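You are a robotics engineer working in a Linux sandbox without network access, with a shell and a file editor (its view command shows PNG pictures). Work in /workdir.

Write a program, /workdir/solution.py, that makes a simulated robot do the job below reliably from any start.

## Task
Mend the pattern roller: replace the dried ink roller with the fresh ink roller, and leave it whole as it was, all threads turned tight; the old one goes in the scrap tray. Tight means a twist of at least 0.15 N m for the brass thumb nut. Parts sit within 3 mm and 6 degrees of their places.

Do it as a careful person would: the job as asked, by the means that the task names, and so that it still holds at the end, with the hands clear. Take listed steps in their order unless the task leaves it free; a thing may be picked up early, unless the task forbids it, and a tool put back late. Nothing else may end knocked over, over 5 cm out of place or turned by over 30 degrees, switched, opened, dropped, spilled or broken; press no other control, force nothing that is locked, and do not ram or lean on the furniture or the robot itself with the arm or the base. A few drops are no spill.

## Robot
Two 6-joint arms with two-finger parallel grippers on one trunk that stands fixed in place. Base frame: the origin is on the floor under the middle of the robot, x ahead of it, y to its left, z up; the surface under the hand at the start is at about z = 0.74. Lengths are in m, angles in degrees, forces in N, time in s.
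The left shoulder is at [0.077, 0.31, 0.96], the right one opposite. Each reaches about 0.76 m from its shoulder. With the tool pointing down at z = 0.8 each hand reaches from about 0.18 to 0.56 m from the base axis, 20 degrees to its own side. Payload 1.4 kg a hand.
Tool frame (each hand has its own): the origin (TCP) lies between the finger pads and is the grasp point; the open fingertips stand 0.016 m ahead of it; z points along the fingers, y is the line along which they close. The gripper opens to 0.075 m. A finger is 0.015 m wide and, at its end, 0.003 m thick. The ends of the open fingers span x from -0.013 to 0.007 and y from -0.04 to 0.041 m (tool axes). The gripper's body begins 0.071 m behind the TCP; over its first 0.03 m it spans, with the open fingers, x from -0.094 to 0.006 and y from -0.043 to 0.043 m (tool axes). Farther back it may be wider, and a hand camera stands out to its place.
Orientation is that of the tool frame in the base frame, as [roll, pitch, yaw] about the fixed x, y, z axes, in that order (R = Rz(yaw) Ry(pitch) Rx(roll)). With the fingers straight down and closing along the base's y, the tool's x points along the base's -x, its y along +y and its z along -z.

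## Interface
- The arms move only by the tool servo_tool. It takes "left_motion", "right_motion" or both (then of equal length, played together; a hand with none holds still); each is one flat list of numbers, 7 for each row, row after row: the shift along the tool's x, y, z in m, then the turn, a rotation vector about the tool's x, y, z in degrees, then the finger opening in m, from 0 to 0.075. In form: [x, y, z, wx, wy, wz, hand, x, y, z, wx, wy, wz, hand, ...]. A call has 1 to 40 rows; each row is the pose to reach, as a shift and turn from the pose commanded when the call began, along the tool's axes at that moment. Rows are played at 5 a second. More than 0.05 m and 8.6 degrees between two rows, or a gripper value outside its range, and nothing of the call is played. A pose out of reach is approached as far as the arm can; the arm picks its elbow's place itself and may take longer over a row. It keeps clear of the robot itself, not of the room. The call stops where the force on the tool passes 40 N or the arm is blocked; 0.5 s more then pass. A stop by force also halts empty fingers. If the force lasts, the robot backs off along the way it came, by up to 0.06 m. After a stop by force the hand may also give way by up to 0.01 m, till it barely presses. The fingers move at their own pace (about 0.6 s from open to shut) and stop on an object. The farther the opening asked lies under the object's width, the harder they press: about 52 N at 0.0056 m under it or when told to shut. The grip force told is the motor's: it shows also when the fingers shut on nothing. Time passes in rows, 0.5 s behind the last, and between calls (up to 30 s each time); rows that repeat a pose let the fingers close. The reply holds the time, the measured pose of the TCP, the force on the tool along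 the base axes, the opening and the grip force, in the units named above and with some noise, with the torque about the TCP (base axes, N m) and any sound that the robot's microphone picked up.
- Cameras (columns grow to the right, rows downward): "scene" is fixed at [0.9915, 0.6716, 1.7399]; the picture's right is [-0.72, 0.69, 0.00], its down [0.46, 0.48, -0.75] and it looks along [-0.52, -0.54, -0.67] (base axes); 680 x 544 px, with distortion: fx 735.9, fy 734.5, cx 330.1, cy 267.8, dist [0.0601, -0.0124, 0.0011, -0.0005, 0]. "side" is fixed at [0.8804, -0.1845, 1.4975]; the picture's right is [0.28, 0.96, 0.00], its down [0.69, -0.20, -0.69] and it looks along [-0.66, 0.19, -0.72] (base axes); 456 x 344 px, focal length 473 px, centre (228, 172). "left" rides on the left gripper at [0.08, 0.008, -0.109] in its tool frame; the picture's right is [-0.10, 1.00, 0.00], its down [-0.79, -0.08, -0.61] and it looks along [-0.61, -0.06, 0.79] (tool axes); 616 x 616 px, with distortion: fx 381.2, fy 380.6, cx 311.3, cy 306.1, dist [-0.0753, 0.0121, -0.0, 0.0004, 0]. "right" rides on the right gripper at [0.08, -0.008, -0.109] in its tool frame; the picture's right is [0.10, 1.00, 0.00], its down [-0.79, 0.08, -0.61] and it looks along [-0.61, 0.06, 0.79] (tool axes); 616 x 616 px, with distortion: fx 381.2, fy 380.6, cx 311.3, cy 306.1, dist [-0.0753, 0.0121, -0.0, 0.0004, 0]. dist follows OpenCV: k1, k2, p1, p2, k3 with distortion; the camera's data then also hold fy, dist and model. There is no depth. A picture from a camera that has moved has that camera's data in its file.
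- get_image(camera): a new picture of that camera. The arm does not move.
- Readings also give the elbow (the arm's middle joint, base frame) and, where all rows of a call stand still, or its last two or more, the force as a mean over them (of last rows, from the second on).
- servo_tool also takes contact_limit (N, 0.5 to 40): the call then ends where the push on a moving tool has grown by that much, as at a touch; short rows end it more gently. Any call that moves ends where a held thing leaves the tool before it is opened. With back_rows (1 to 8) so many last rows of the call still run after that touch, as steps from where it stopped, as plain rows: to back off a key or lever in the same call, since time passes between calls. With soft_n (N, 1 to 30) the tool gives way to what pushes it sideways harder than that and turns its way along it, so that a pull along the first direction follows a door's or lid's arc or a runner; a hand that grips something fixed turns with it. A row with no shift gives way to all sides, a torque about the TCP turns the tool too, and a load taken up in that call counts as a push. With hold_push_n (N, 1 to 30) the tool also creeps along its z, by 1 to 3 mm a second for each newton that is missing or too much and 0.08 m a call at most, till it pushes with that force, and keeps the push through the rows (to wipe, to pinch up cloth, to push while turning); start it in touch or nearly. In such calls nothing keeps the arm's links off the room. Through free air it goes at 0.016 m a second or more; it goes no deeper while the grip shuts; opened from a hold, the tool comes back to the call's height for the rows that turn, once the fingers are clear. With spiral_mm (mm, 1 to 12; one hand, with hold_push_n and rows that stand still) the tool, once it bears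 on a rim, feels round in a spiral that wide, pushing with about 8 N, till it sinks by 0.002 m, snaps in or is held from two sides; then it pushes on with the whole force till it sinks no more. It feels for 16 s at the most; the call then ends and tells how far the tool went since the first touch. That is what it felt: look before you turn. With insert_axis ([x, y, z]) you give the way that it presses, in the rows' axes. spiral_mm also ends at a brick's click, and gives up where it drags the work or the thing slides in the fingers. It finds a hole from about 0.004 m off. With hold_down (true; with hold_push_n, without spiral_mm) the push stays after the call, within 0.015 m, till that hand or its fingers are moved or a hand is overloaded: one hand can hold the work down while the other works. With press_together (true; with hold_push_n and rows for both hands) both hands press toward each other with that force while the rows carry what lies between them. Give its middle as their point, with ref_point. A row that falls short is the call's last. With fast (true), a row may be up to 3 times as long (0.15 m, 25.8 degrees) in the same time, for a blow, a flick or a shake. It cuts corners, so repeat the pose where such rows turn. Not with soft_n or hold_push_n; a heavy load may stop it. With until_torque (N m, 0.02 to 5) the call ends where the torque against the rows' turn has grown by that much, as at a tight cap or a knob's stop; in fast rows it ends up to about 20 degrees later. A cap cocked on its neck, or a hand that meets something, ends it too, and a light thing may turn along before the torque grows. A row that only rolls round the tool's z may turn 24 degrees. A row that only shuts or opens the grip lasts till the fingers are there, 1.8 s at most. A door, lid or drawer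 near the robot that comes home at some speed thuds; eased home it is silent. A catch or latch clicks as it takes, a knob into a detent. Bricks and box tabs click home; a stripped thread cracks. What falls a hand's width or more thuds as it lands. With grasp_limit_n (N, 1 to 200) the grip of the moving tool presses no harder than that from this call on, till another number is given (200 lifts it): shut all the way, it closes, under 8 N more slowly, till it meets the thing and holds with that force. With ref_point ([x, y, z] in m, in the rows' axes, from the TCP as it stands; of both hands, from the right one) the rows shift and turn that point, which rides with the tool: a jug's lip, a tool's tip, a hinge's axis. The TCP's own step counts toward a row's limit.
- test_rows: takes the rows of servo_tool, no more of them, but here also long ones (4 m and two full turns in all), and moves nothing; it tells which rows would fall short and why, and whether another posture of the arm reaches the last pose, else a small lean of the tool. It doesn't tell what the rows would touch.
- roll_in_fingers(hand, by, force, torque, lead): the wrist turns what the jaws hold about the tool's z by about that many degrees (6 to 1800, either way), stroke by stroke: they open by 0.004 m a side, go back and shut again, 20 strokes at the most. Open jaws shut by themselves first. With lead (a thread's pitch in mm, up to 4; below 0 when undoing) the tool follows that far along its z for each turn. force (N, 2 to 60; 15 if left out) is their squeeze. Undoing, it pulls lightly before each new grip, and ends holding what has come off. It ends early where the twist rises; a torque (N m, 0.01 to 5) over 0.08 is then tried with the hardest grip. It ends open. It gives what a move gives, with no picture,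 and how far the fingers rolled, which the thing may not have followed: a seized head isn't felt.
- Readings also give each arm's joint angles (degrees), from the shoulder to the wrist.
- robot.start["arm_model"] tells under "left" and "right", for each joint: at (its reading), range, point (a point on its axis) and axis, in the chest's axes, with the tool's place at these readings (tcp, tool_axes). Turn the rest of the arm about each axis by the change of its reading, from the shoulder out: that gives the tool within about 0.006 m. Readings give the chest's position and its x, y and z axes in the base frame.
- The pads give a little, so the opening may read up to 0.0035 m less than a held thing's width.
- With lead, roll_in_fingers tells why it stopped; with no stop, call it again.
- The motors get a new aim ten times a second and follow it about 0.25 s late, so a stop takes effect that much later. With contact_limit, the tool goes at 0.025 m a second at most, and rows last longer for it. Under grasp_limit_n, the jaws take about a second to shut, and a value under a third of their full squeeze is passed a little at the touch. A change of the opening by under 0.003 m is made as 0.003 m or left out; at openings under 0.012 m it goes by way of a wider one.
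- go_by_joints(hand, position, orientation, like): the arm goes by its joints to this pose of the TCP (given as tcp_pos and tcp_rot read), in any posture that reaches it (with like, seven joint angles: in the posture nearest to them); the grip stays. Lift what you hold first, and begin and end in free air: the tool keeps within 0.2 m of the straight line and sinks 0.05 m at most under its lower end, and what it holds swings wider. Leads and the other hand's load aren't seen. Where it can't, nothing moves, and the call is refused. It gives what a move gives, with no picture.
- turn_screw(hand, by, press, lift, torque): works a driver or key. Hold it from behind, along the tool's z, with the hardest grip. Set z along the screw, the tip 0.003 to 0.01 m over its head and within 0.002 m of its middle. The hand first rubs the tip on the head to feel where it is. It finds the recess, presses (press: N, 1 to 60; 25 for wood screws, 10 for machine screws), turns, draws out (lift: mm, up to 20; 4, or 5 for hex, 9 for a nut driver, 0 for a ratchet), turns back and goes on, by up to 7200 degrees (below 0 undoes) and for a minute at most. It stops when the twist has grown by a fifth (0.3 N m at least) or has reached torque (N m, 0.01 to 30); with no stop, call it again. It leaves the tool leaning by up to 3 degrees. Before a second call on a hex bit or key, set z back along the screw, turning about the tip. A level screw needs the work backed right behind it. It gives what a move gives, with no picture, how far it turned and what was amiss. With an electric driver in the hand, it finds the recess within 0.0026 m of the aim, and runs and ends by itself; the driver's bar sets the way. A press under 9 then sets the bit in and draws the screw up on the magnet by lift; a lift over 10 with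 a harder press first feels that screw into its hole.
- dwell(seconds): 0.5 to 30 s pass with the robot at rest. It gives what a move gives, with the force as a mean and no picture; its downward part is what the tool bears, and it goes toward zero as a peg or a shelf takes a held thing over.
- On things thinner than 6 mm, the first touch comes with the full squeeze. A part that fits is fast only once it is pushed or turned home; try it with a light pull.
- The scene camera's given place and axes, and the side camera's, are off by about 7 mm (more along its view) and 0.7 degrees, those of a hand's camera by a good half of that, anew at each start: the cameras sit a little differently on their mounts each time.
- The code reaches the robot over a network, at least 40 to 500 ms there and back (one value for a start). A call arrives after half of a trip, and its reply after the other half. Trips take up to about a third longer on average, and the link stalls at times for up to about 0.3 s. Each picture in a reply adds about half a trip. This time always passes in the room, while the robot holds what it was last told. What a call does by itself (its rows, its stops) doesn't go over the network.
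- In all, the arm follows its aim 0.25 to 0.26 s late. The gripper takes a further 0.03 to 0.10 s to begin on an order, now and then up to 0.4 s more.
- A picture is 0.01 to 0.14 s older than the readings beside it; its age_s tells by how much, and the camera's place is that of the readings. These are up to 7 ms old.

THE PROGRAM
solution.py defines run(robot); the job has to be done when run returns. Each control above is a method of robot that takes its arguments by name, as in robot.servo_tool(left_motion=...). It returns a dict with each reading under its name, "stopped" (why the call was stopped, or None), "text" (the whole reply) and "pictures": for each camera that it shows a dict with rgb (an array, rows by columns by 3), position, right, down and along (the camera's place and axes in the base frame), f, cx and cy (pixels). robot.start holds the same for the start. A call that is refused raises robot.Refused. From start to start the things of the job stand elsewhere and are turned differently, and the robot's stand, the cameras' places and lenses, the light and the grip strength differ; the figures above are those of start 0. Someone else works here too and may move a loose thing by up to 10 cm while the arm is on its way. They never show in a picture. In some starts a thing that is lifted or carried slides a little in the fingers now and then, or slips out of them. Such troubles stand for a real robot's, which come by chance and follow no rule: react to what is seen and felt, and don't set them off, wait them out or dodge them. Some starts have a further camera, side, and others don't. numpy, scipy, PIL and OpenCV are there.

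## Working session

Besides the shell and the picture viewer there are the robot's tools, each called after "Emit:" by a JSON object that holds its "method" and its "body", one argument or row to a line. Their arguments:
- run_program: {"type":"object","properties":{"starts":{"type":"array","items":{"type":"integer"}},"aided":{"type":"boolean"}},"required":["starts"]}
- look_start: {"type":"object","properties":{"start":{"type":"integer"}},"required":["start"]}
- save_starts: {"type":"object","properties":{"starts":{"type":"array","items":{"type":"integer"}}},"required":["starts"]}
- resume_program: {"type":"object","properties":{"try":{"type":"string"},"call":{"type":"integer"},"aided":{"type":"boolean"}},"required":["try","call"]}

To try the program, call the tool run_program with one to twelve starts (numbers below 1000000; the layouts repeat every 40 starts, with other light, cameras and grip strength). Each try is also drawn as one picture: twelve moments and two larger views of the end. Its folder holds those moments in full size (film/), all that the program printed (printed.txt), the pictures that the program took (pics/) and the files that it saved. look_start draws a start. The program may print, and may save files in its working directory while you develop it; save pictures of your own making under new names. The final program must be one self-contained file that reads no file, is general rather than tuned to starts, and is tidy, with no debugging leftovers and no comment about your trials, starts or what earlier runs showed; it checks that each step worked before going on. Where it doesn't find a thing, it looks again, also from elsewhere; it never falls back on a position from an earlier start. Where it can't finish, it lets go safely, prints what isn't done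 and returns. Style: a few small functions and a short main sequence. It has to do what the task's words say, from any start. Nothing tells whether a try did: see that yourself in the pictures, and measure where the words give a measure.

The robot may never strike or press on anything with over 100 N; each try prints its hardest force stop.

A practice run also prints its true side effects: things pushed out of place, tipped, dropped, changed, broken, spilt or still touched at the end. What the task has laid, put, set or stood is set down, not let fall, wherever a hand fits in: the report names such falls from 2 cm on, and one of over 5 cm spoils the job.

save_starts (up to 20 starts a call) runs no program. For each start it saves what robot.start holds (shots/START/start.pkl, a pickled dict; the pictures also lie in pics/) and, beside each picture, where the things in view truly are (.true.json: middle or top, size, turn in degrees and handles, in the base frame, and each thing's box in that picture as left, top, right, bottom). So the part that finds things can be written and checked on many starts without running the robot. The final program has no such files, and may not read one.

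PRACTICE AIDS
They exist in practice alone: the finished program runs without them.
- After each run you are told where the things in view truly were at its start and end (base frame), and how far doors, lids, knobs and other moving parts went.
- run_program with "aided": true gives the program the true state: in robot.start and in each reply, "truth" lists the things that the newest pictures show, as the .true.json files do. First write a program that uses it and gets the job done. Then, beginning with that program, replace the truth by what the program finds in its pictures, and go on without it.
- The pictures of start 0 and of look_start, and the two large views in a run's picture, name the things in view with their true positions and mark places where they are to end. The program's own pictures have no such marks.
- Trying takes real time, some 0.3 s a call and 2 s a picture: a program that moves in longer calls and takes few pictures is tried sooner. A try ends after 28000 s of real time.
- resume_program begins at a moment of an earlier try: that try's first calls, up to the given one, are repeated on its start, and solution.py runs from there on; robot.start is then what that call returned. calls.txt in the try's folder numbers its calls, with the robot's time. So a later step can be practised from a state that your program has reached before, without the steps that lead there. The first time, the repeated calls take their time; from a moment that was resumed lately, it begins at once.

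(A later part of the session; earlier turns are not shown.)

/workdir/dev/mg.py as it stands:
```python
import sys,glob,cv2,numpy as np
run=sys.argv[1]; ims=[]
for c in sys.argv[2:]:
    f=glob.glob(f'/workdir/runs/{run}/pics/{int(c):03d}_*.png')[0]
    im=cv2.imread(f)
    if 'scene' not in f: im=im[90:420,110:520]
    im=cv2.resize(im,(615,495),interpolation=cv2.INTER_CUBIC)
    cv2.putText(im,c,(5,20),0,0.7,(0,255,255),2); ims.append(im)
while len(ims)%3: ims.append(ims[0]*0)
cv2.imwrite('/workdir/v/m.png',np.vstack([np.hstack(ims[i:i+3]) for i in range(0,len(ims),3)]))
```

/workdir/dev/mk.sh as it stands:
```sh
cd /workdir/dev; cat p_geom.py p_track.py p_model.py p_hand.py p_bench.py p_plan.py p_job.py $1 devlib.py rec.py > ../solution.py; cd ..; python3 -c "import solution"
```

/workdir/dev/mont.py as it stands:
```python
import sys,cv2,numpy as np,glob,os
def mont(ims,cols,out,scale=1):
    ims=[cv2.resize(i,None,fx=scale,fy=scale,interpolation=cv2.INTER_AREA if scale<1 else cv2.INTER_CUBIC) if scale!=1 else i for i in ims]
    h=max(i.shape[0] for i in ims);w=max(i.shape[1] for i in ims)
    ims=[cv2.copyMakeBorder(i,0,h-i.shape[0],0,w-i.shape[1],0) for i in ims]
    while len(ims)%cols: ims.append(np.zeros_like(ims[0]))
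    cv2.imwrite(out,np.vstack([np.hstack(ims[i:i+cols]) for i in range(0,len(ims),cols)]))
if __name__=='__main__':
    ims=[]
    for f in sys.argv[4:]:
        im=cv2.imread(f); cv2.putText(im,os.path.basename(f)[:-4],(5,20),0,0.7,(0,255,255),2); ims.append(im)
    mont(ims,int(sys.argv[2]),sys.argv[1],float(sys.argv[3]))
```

View /workdir/v/m.png

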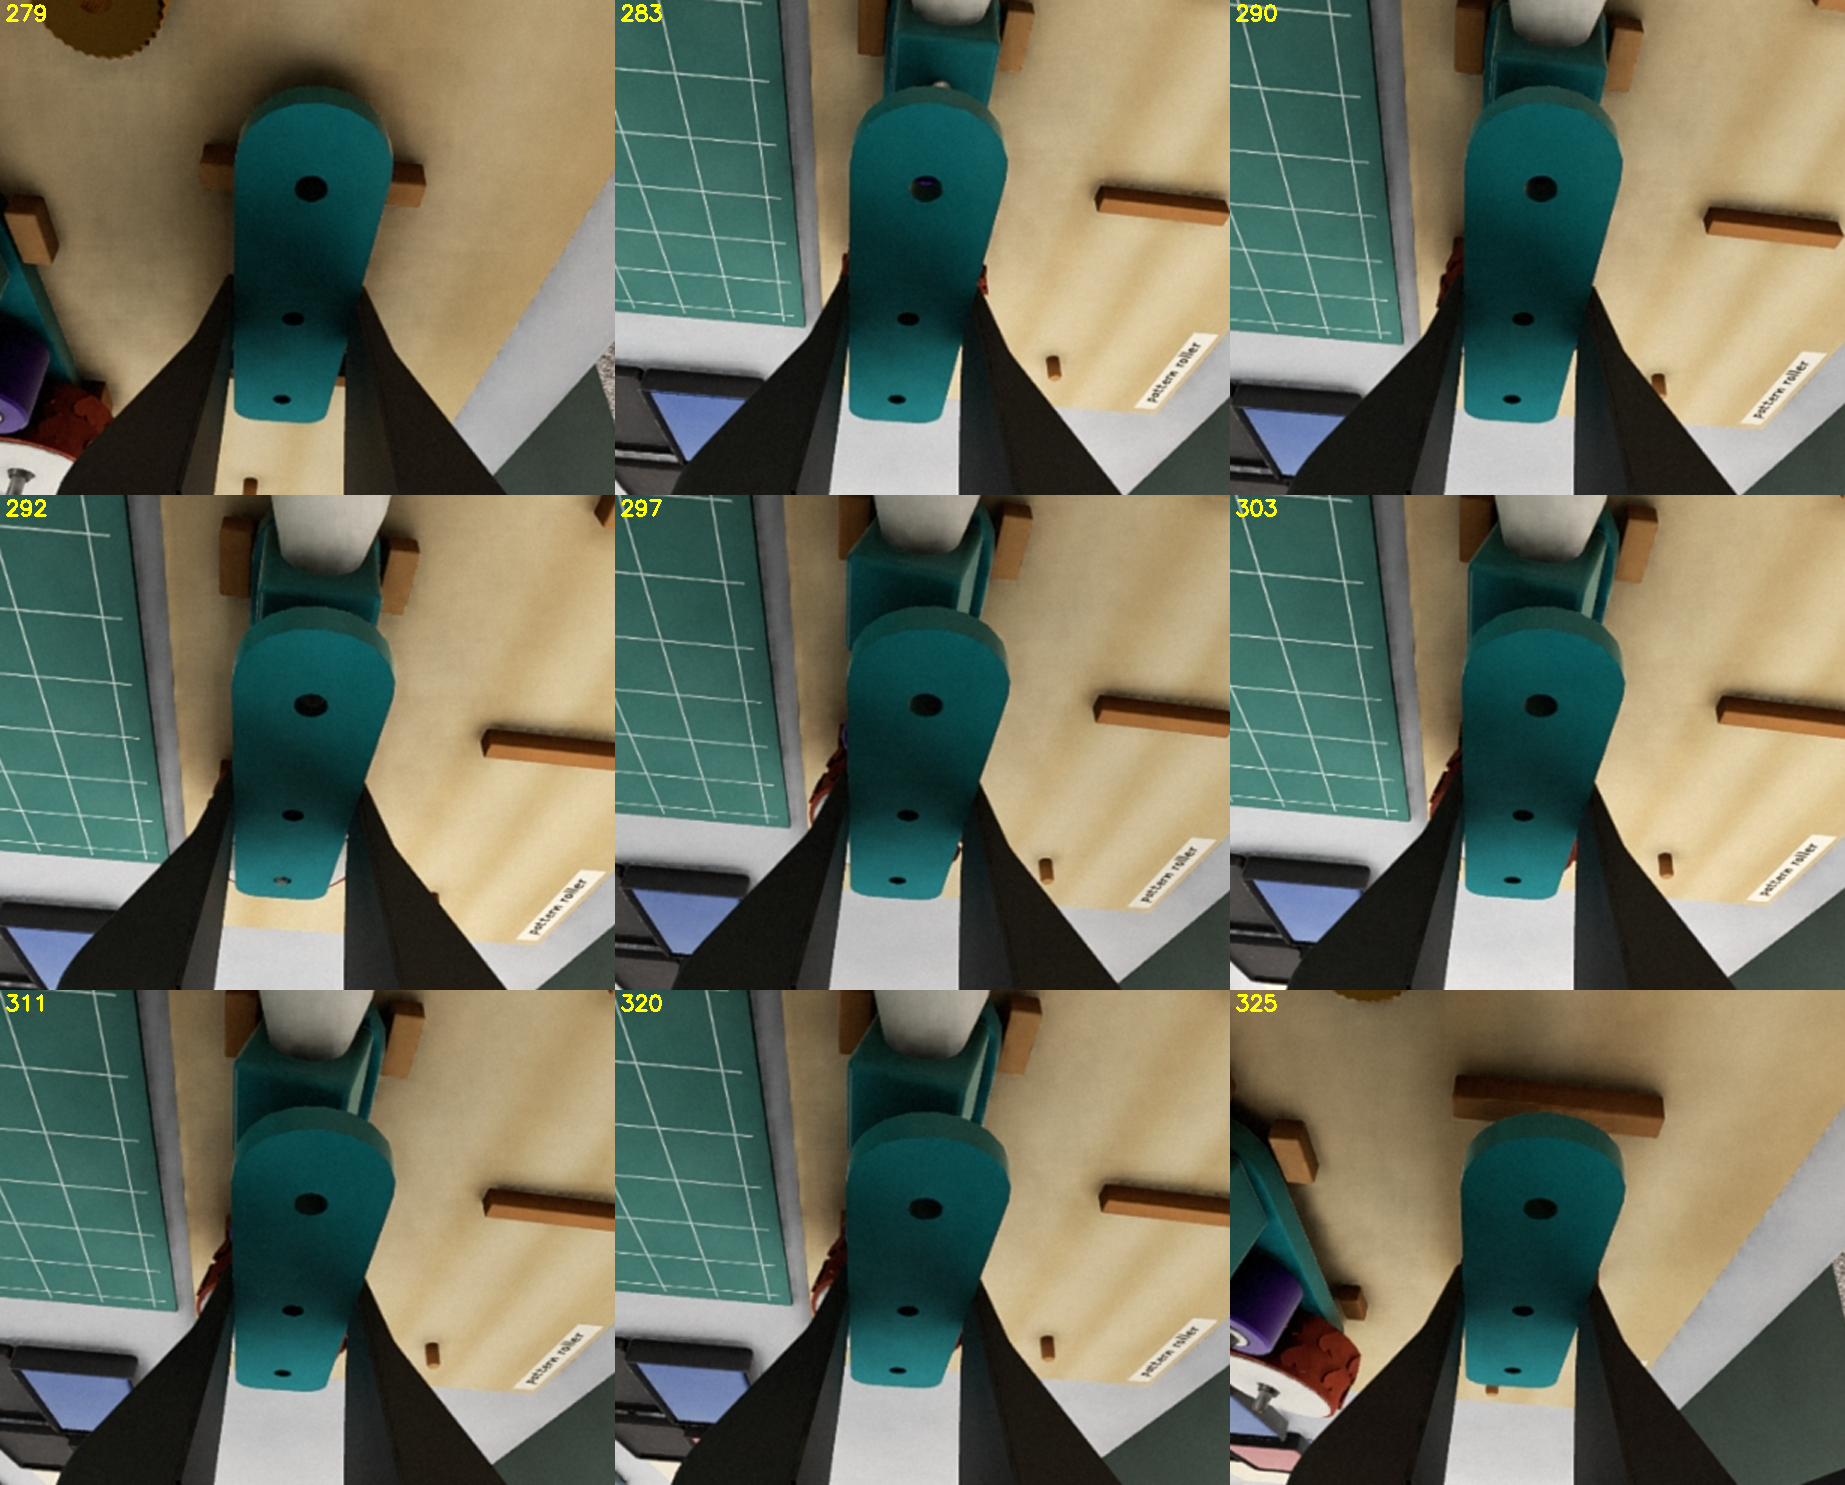

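```bash
cd /workdir; python3 dev/mg.py 037_start4016 295 331 349 406 444 471 ; python3 - <<'EOF'
import json,glob
fs=sorted(glob.glob('/workdir/runs/037_start4016/pics/*.png'),key=lambda f:int(f.split('/')[-1].split('_')[0]))
last=None
for f in fs:
    n,c=f.split('/')[-1][:-4].split('_')
    if int(n)>470 and int(n)<1000:
        j=json.load(open(f[:-4]+'.json'))
        p=[round(x*1000) for x in j['position']]
        if c=='scene': print('\n',n,'scene',end=': ')
        elif last is None or abs(p[0]-last[0])>20 or abs(p[2]-last[2])>9 or abs(p[1]-last[1])>20: print(n+c[0],*p,end=' | ')
        last=p
EOF
```

```text
471r 362 -157 860 | 
 472 scene: 476l 367 87 890 | 479l 360 83 862 | 481l 359 83 847 | 491l 438 118 910 | 494l 438 114 894 | 541l 366 72 885 | 546l 368 72 895 | 
 547 scene: 549l 377 77 896 | 552l 371 76 870 | 555l 370 75 857 | 562l 441 108 916 | 564l 437 106 904 | 609l 377 66 889 | 
 616 scene: 620l 409 82 888 | 623l 402 78 861 | 626l 401 79 848 | 636l 354 78 886 | 641l 357 73 897 | 
 642 scene: 646r 364 -139 900 | 649r 362 -138 869 | 652r 362 -140 856 | 659r 437 -111 915 | 661r 441 -111 904 | 672r 438 -110 886 | 677r 439 -110 902 | 679r 438 -110 887 | 684r 438 -109 903 | 704r 358 -145 872 | 
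 710 scene: 714l 370 72 876 | 718l 353 73 849 | 722l 354 74 830 | 728l 433 104 890 | 730l 433 101 878 | 743l 431 104 860 | 748l 430 103 876 | 785l 432 106 854 | 792l 354 76 836 | 798l 355 75 846 | 
 799 scene: 803r 356 -164 869 | 807r 356 -163 845 | 809r 356 -163 828 | 815r 435 -128 889 | 817r 435 -130 876 | 819r 436 -129 859 | 824r 435 -129 874 | 830r 435 -127 863 | 836r 434 -127 880 | 838r 435 -126 864 | 843r 435 -127 882 | 854r 358 -162 851 | 
 860 scene: 864l 357 81 878 | 868l 349 78 859 | 871l 350 80 846 | 877l 434 116 903 | 893l 428 116 878 | 899l 427 116 892 | 901l 428 116 877 | 906l 427 117 891 | 912l 428 119 873 | 917l 427 120 887 | 926l 353 73 868 | 931l 356 72 878 | 
 932 scene: 935l 366 108 846 | 939l 362 109 822 | 943l 360 113 811 | 949l 435 161 874 | 951l 434 159 859 | 957l 433 158 838 | 962l 432 157 855 | 966l 433 156 844 | 973l 433 156 857 | 975l 433 156 839 | 981l 432 156 860 | 985l 433 154 844 | 992l 359 109 842 | 
 998 scene: 
```

View /workdir/v/m.png

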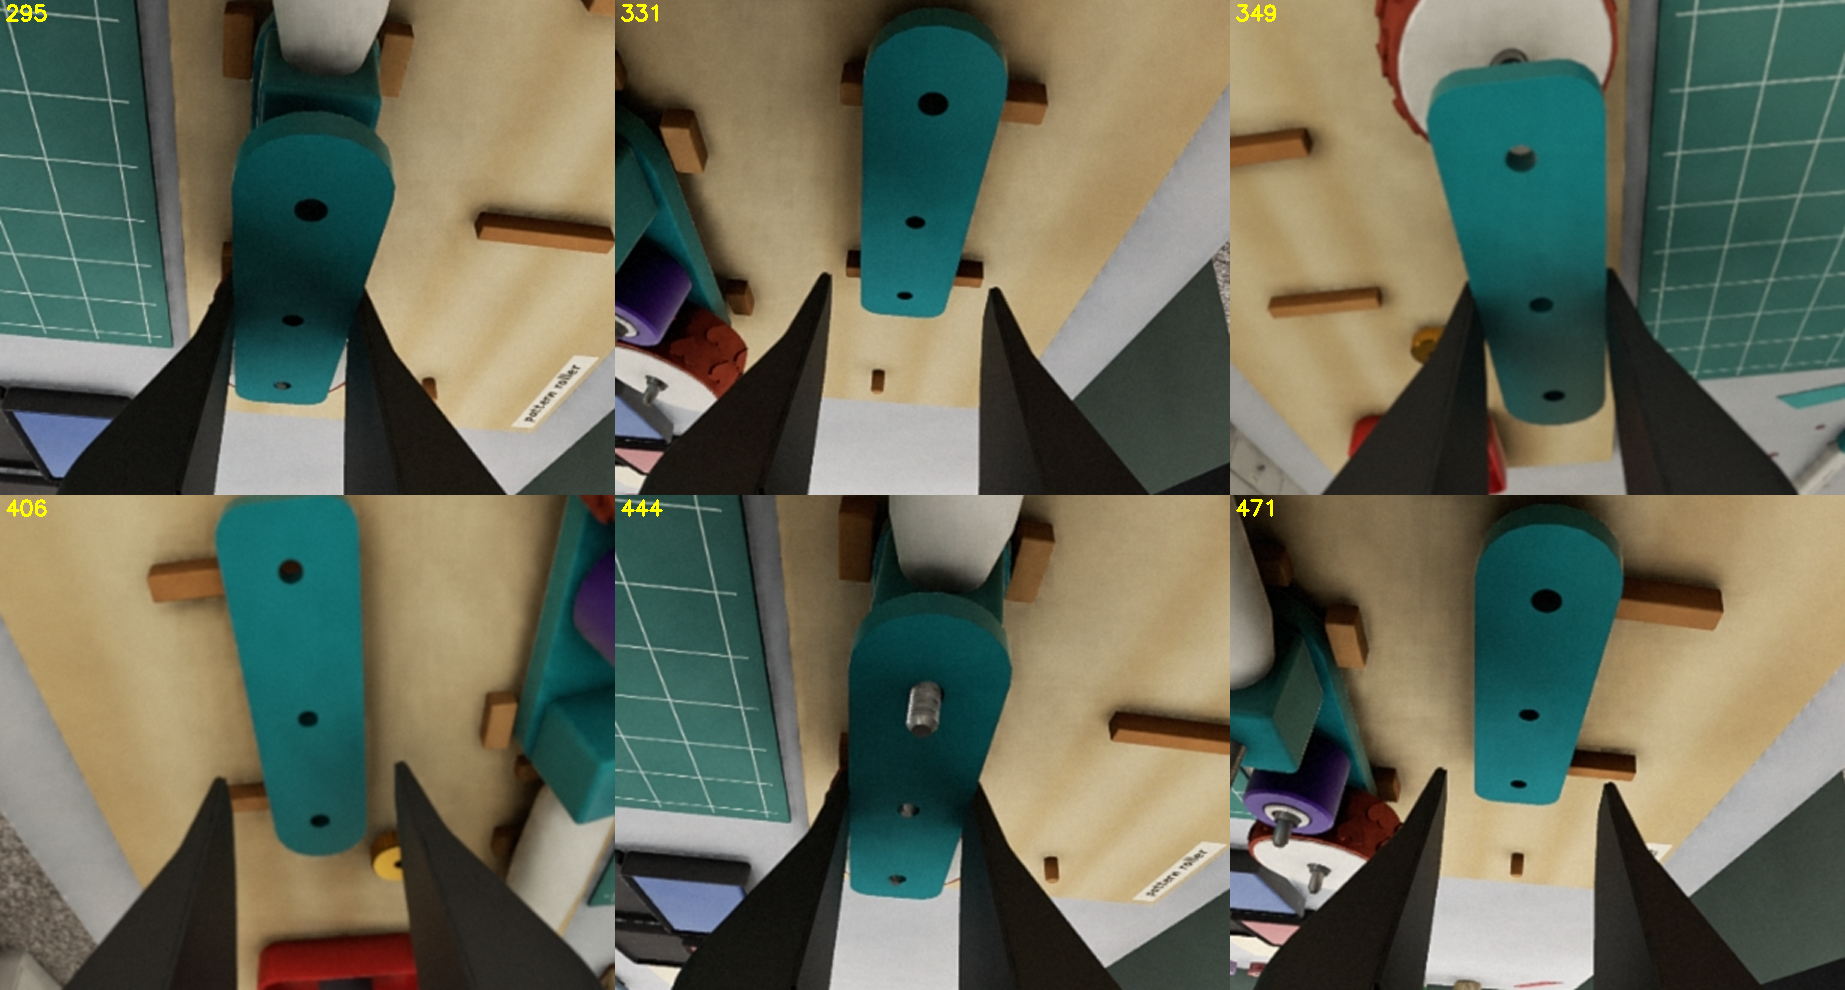

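```bash
cd /workdir; sh dev/mk.sh; grep -n "#D" dev/p_job.py | cut -c1-230; cat dev/devlib.py | head -40; cat dev/rec.py
```

```text
32:        note('   split',splits,show(middle),yaw_of(middle))  #D
161:            note('   replan',mmdeg(change),tipped,depth*1000,hand.spare(take))  #D
168:    note('   arrived',mmdeg(gap(take,hand.place)))  #D
180:        note('   lifted?',np.array([0,rise,lift])*1000,truth(bench,hand.load),truth(bench,'frame'))  #D
195:    note('gripped',name,*ft(hand))  #D
201:    note('hold',name,mmdeg(gap(place,pose(apply(hand.place,PINCH))))[:3])  #D
207:        note('SOUND overhung',name)  #D
240:        note('down',show(hand.place@hand.hold),(hand.place - put)[2, 3]*1000,truth(bench,name))  #D
266:    note('post',post.match,post.seen,mmdeg(gap(post.motions[0]@bench.frame,bench.frame))[:2])  #D
277:        note('lowered',offsets()[0]*1000,offsets()[1]*1000,*ft(hand),truth(bench,hand.load),truth(bench,'frame'))  #D
304:        note('  align',mmdeg(miss()),norm((offsets() - lead)[:, :2], axis=1)*1000,truth(bench,hand.load))  #D
325:        note('SLIP',name,truth(bench,name))  #D
448:        note('errors',*[mmdeg(e).round(1) for y,e in sorted(self.errors.items())])  #D
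453:            before = ft(hand)  #D
458:            note('stroke',yaw_of(hand.place),*before,'->',*ft(hand),height,truth(bench,'nut'))  #D
470:            note('  twist',float(yaw),yaw_of(self.hand.place),*ft(self.hand))  #D
488:        note('tight',friction,best,nut_height(self.bench))  #D
NAMES={'plate':'side plate','nut':'brass thumb nut','old':'dried ink roller','fresh':'fresh ink roller','tray':'scrap tray','frame':'roller frame'}
def mmdeg(g): return np.r_[g[:3]*1000,g[3:]/DEG]
def show(p): return np.r_[p[:3,3]*1000,bearing(p[:3,0]),slope_of(p)].round(1)
def ft(h): return np.array(h.reply[h.side+'_ft_force']),np.array(h.reply[h.side+'_wrist_torque']),h.opening*1000,h.reply[h.side+'_gripper_force']
def fmt(a): return ' '.join(np.array2string(x,precision=2,suppress_small=True,max_line_width=200) if isinstance(x,np.ndarray) else ('%.2f'%x if isinstance(x,float) else str(x)) for x in a)
INK=[]


# ---- development only: records every call
import pickle as _pk, time as _tm
_run=run
NOTES=[]; KEPT=[]
class _Rec:
    def __init__(s,robot): s._r=robot; s.start=robot.start; s.Refused=robot.Refused; s.log=[('start',{},robot.start)]; s.truth=robot.start.get('truth'); s.clock=0
    def __getattr__(s,name):
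        f=getattr(s._r,name)
        def call(**kw):
            try: r=f(**kw)
            except s._r.Refused as e: s.log.append((name,kw,e.args)); raise
            s.truth=r.get('truth') or s.truth; s.clock=r.get('clock',s.clock)
            s.log.append((name,kw,{**r,'pictures':{c:{**p,'rgb':None} for c,p in r['pictures'].items()}}))
            for k in r:
                if 'sound' in k or 'hear' in k or 'micro' in k: note('SOUND',k,r[k])
            return r
        return call
_R=[None]
def note(*a): NOTES.append('%3d %3ds '%(len(_R[0].log)-1,_R[0].clock)+fmt(a))
def truth(b,name):
    T={t['name']:t for t in _R[0].truth or []}; t=T.get(NAMES[name])
    if not t: return ''
    if not hasattr(_R[0],'W') or not isinstance(_R[0].__dict__.get('W'),np.ndarray):
        c=[x for x in _R[0].log[0][2].get('truth',[]) if x['name']=='pattern roller board'][0]['centre']; _R[0].W=np.array([c[0]+.06,c[1]+.051,.749])
    return 'T(%d,%d,%d %d/%d)'%(*np.round((t['centre']-_R[0].W)*1000),t['yaw'],t['tilt'])
def keep(b,h,pic): KEPT.append(dict(call=len(_R[0].log)-1,side=h.side,cam=pic.place,tcp=h.place,read=h.read,mount=h.mount,opening=h.opening,load=h.load,hold=h.hold,frame=b.frame,mounted=dict(b.mounted),loose=dict(b.loose),work=b.work,hands=[{k:v for k,v in x.__dict__.items() if k in('mount','error','sent','grip','checked','load','hold')} for x in b.hands]))
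def run(robot):
    _R[0]=r=_Rec(robot); r.W=None; t0=_tm.time()
    try: _run(r)
    finally:
        note('real time',_tm.time()-t0)
        open('notes.txt','w').write('\n'.join(NOTES)+'\n')
        r.log[0]=('start',{},{**robot.start,'pictures':{c:{**p,'rgb':None} for c,p in robot.start['pictures'].items()}})
        _pk.dump(r.log,open('log.pkl','wb')); _pk.dump(KEPT,open('kept.pkl','wb'))
```

Emit:
{"method": "run_program", "body": {
  "starts": [4016],
  "aided": true
}}

```text
start 4016: the program ran to its end; ended at 848 s after 454 calls; force stops 0; side effects: none; picture: runs/038_start4016/film.png
truly, at the start (base frame, m): stamp wheel middle [0.42, 0.045, 0.77], turned -90.0 degrees; fresh ink roller middle [0.319, 0.073, 0.762], turned -90.0 degrees; side plate middle [0.42, -0.001, 0.788], turned -90.0 degrees; brass thumb nut middle [0.42, -0.043, 0.796], turned -90.0 degrees; dried ink roller middle [0.42, 0.001, 0.77], turned -90.0 degrees; roller scrap top [0.345, -0.215, 0.753], turned -90.0 degrees; roller frame middle [0.42, -0.047, 0.775], turned -90.0 degrees; pattern roller board middle [0.36, -0.05, 0.75], turned -90.0 degrees; scrap tray middle [0.345, -0.215, 0.761], turned -90.0 degrees; ink pad middle [0.57, 0.23, 0.748], turned -90.0 degrees; craft mat middle [0.57, -0.03, 0.741], turned -90.0 degrees; word stamp middle [0.52, -0.28, 0.777], turned -90.0 degrees; ink pad middle [0.57, 0.37, 0.748], turned -90.0 degrees
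truly, at the end (base frame, m): stamp wheel middle [0.421, 0.044, 0.77], turned -91.0 degrees; fresh ink roller middle [0.421, 0.0, 0.77], turned -91.0 degrees; side plate middle [0.421, -0.002, 0.788], turned -91.0 degrees; brass thumb nut middle [0.42, -0.044, 0.796], turned 100.0 degrees; dried ink roller middle [0.346, -0.215, 0.766], turned -90.0 degrees; roller scrap top [0.345, -0.215, 0.753], turned -90.0 degrees; scrap tray middle [0.345, -0.215, 0.761], turned -90.0 degrees; chipboard tag middle [0.494, -0.52, 0.8], turned -90.0 degrees; chipboard tag middle [0.516, -0.52, 0.8], turned -90.0 degrees; word stamp middle [0.52, -0.38, 0.777], turned -90.0 degrees; glitter jar middle [0.37, 0.66, 0.768], turned -80.0 degrees; chipboard tag middle [0.538, -0.52, 0.8], turned -90.0 degrees; word stamp middle [0.52, -0.28, 0.777], turned -90.0 degrees; glue bottle middle [0.45, 0.65, 0.8], turned -110.0 degrees; tag rack middle [0.53, -0.52, 0.759], turned -90.0 degrees; note card middle [0.517, 0.52, 0.741], turned -90.0 degrees
The thumb nut bears a twist of 0.29 N m.
The pattern roller is mended and the dried roller lies in the scrap tray.
```

```bash
cd /workdir/dev; cat load.py; grep -nE "plate|align|lowered" ../runs/038_start4016/notes.txt | sed -n 1,60p | cut -c1-200
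```

```text
import sys,pickle,glob,os,json,time
sys.path.insert(0,'/workdir/dev')
for _p in('geom','track','model','hand','bench','plan'):
    if os.path.exists('/workdir/dev/p_%s.py'%_p): exec(compile(open('/workdir/dev/p_%s.py'%_p).read(),'p_%s.py'%_p,'exec'))
exec(open('/workdir/dev/devlib.py').read())
VERBOSE=[0]
def note(*a):
    if VERBOSE[0]: print(fmt(a))
def truth(*a): return ''
def keep(*a): pass
from mont import mont
np.set_printoptions(precision=2,suppress=True,linewidth=170)
def rgb(f): return cv2.imread(f)[...,::-1].copy()
def rundir(run): return sorted(glob.glob('/workdir/runs/'+run+'*'),key=len)[0]
def calls(run):
    """the log with the pictures put back"""
    d=rundir(run)
    L=pickle.load(open(d+'/log.pkl','rb')); fs=sorted(glob.glob(d+'/pics/*.png'),key=lambda f:int(os.path.basename(f).split('_')[0]))
    n=sum(1 for c in L if c[0]=='get_image'); later=fs[len(fs)-n:]; k=0
    for name,kw,r in L:
        if name=='get_image':
            assert kw['camera'] in later[k]; r['pictures'][kw['camera']]['file']=later[k]; k+=1
    for c,p in L[0][2]['pictures'].items(): p['file']=d+'/pics/000_%s.png'%c
    return L
def data(p): return {**p,'rgb':rgb(p['file'])}
def draw(pic,fit=None,outline=None,s=2):
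    im=cv2.resize(pic.rgb[...,::-1].astype(np.uint8),None,fx=s,fy=s,interpolation=cv2.INTER_CUBIC)
    for f in (fit if isinstance(fit,list) else [fit] if fit else []):
        o=f.outline
        if not hasattr(f,'found') or len(f.found)!=len(o.pixels): continue
        for p,ok in zip(o.pixels,f.found): cv2.circle(im,tuple(((p+.5)*s-.5).round().astype(int).tolist()),1,(0,255,0) if ok else (255,0,255),-1)
    if outline is not None:
        for p in outline.pixels: cv2.circle(im,tuple(((p+.5)*s-.5).round().astype(int).tolist()),1,(255,0,0),-1)
    return im
def shot(s):
    st=pickle.load(open('/workdir/shots/%d/start.pkl'%s,'rb')); T={}
    for c in st['pictures']: T.update({t['name']:t for t in json.load(open('/workdir/shots/%d/pics/000_%s.true.json'%(s,c)))['things']})
    c=T['pattern roller board']['centre']; return st,T,pose([c[0]+.06,c[1]+.051,.749])
class Replay:
    def __init__(s,start): s.start=start; s.next=None
    def get_image(s,camera): return {'pictures':{camera:data(s.next)}}
113:140 274s plan plate right [90.  15.   5.5 -2.  15.   0.   0.   6. ] put 90.00 15.00 [-90.  -30.   10.7   0.    0. ] (45,)
124:153 303s gripped plate [-1.7 -1.   0. ] [0.01 0.01 0.02] 31.40 26.00
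127:154 303s hold plate [-0.09  0.92 -1.48]
128:155 303s    load plate 0.88 0.88 413 [ 0.11 -0.02 -0.24 -0.16  0.12  0.06] tilt 0.21
132:157 305s    load plate 0.88 0.87 413 [ 0.01 -0.    0.01 -0.06  0.01  0.01] tilt 0.17
136:159 306s    load plate 0.87 0.87 411 [-0.01  0.01 -0.    0.06  0.01 -0.02] tilt 0.25
140:164 314s    load plate 0.90 0.90 424 [ 0.03  0.02 -0.03 -0.07 -0.02 -0.02] tilt 0.15
147:169 322s    track plate 0.96 [-90.6 -30.8  10.7  -0.    0. ] T(-90,-33,11 -90/0)
219:218 403s   align [ 0.55 -0.99 -0.17 -0.07  0.06 -0.05] [1.14 1.14] T(0,1,60 -89/0)
223:220 407s   align [ 0.1  -0.67  2.13 -0.11  0.04 -0.01] [0.72 0.72] T(0,1,57 -89/0)
227:222 410s   align [-0.36 -0.15 -0.81 -0.03 -0.03 -0.  ] [0.39 0.39] T(0,0,60 -89/0)
232:224 416s lowered [ 0.2   0.41 -0.13] [ 0.2   0.41 -0.13] [-0.4 -1.3  2. ] [ 0.02  0.01 -0.02] 28.30 15.10 T(0,0,21 -89/0) T(1,-49,26 -89/0)
238:228 420s plan plate right [90.  15.   5.5 -2.  15.   0.   0.   6. ] put 90.68 15.00 [ 0.2 -0.4 39.   0.7  0. ] (39,)
241:232 433s    track plate 0.98 [-90.6 -30.7  10.7  -0.1   0. ] T(-90,-33,11 -90/0)
246:235 440s    track plate 0.98 [-90.6 -30.7  10.7  -0.    0. ] T(-90,-33,11 -90/0)
251:238 445s    track plate 0.97 [-90.6 -30.7  10.7  -0.1   0. ] T(-90,-33,11 -90/0)
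253:239 448s gripped plate [-0.4 -0.3  2.9] [ 0.08 -0.06 -0.02] 31.40 31.80
256:240 448s    track plate 0.96 [-91.2 -30.6  10.7  -0.    0. ] T(-90,-33,11 -90/0)
257:240 448s hold plate [-0.12  1.89 -2.82]
258:244 454s    load plate 0.93 0.93 425 [ 0.15 -0.05 -0.41 -0.12  0.04  0.1 ] tilt 0.16
261:246 458s    load plate 0.91 0.91 419 [ 0.03 -0.01 -0.04 -0.06  0.02  0.03] tilt 0.17
264:246 458s   align [-0.93  0.74 -0.67  0.1   0.2   0.39] [1.05 1.52] T(2,-3,59 -89/0)
265:248 461s    load plate 0.92 0.92 421 [-0.    0.    0.01  0.02 -0.   -0.01] tilt 0.27
268:248 461s   align [-0.17  0.71  0.4   0.17 -0.17 -0.24] [0.81 0.76] T(1,-3,58 -89/0)
269:250 464s    load plate 0.92 0.92 423 [ 0.02 -0.01 -0.03  0.01  0.01 -0.  ] tilt 0.13
272:250 464s   align [-0.86  0.06 -0.01 -0.07  0.11 -0.26] [1.07 0.66] T(1,-3,59 -89/0)
273:252 467s    load plate 0.92 0.92 423 [-0.01 -0.    0.01 -0.03  0.    0.01] tilt 0.18
276:252 467s   align [-0.15  0.66 -0.1  -0.11  0.14 -0.24] [0.71 0.63] T(0,-4,59 -89/0)
278:254 471s    load plate 0.89 0.89 407 [ 0.05  0.   -0.04 -0.13  0.22  0.01] tilt 0.14
281:254 471s lowered [ 0.66 -0.66  0.22] [ 0.19 -0.67  0.2 ] [2.1 1.6 2.7] [-0.17 -0.04  0.01] 31.40 31.70 T(0,-3,39 -89/0) T(1,-49,26 -89/0)
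284:257 475s    seated plate 0.95 [ 0.15 -0.56  0.19 -0.03  0.05  0.59] z 39.19 T(0,-3,39 -89/0) T(1,-49,26 -89/0)
313:275 510s   align [-1.39 -0.92 -0.72  0.46  0.17 -0.12] [1.65 1.65] T(3,-44,61 118/1)
317:277 514s   align [ 0.51  0.64 -0.29  0.26  0.17  0.14] [0.86 0.86] T(1,-46,61 118/0)
321:279 517s   align [ 1.29  0.29  1.74 -0.46 -0.29  0.15] [1.39 1.39] T(0,-45,59 118/0)
325:281 520s   align [ 1.04  0.9  -0.08 -0.21  0.2   0.18] [1.3 1.3] T(1,-46,60 118/0)
329:283 523s   align [ 1.36  0.56  0.28 -0.29  0.11  0.15] [1.42 1.42] T(0,-46,60 118/0)
333:285 526s   align [ 0.87  1.05  0.19 -0.35  0.13  0.17] [1.27 1.27] T(1,-46,60 118/0)
337:287 530s   align [-0.62  1.08 -1.36 -0.08 -0.35  0.11] [1.18 1.18] T(2,-46,62 118/0)
341:289 533s   align [ 0.98 -0.41  1.42 -0.29 -0.4   0.05] [1.2 1.2] T(1,-45,59 118/0)
345:291 536s   align [ 0.36 -0.01  0.54  0.01  0.19  0.01] [0.31 0.31] T(1,-45,60 118/0)
350:293 538s lowered [-0.04 -0.56  5.58] [-0.04 -0.56  5.58] [ 1.3 -1.7  0.5] [ 0.02 -0.02 -0.01] 22.80 25.30 T(2,-46,58 118/1) T(1,-49,26 -89/0)
355:295 540s lowered [-0.42 -0.09  6.07] [-0.42 -0.09  6.07] [-2.8  2.6  0.4] [-0.01  0.02  0.01] 22.80 25.50 T(2,-45,58 118/1) T(1,-49,26 -89/0)
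359:298 544s   align [ 0.34  0.19  2.08 -0.17  0.01 -0.01] [0.37 0.37] T(2,-45,58 118/0)
364:300 546s lowered [-1.17  0.46  0.34] [-1.17  0.46  0.34] [-3.   3.  -1.3] [-0.11 -0.03 -0.01] 22.80 24.90 T(1,-45,53 119/0) T(1,-49,27 -90/0)
444:447 834s    seated plate 0.79 [-0.04  0.04  0.14  0.06 -0.03  0.01] z 39.14 T(1,-3,39 -91/0) T(0,-49,26 -91/0)
```

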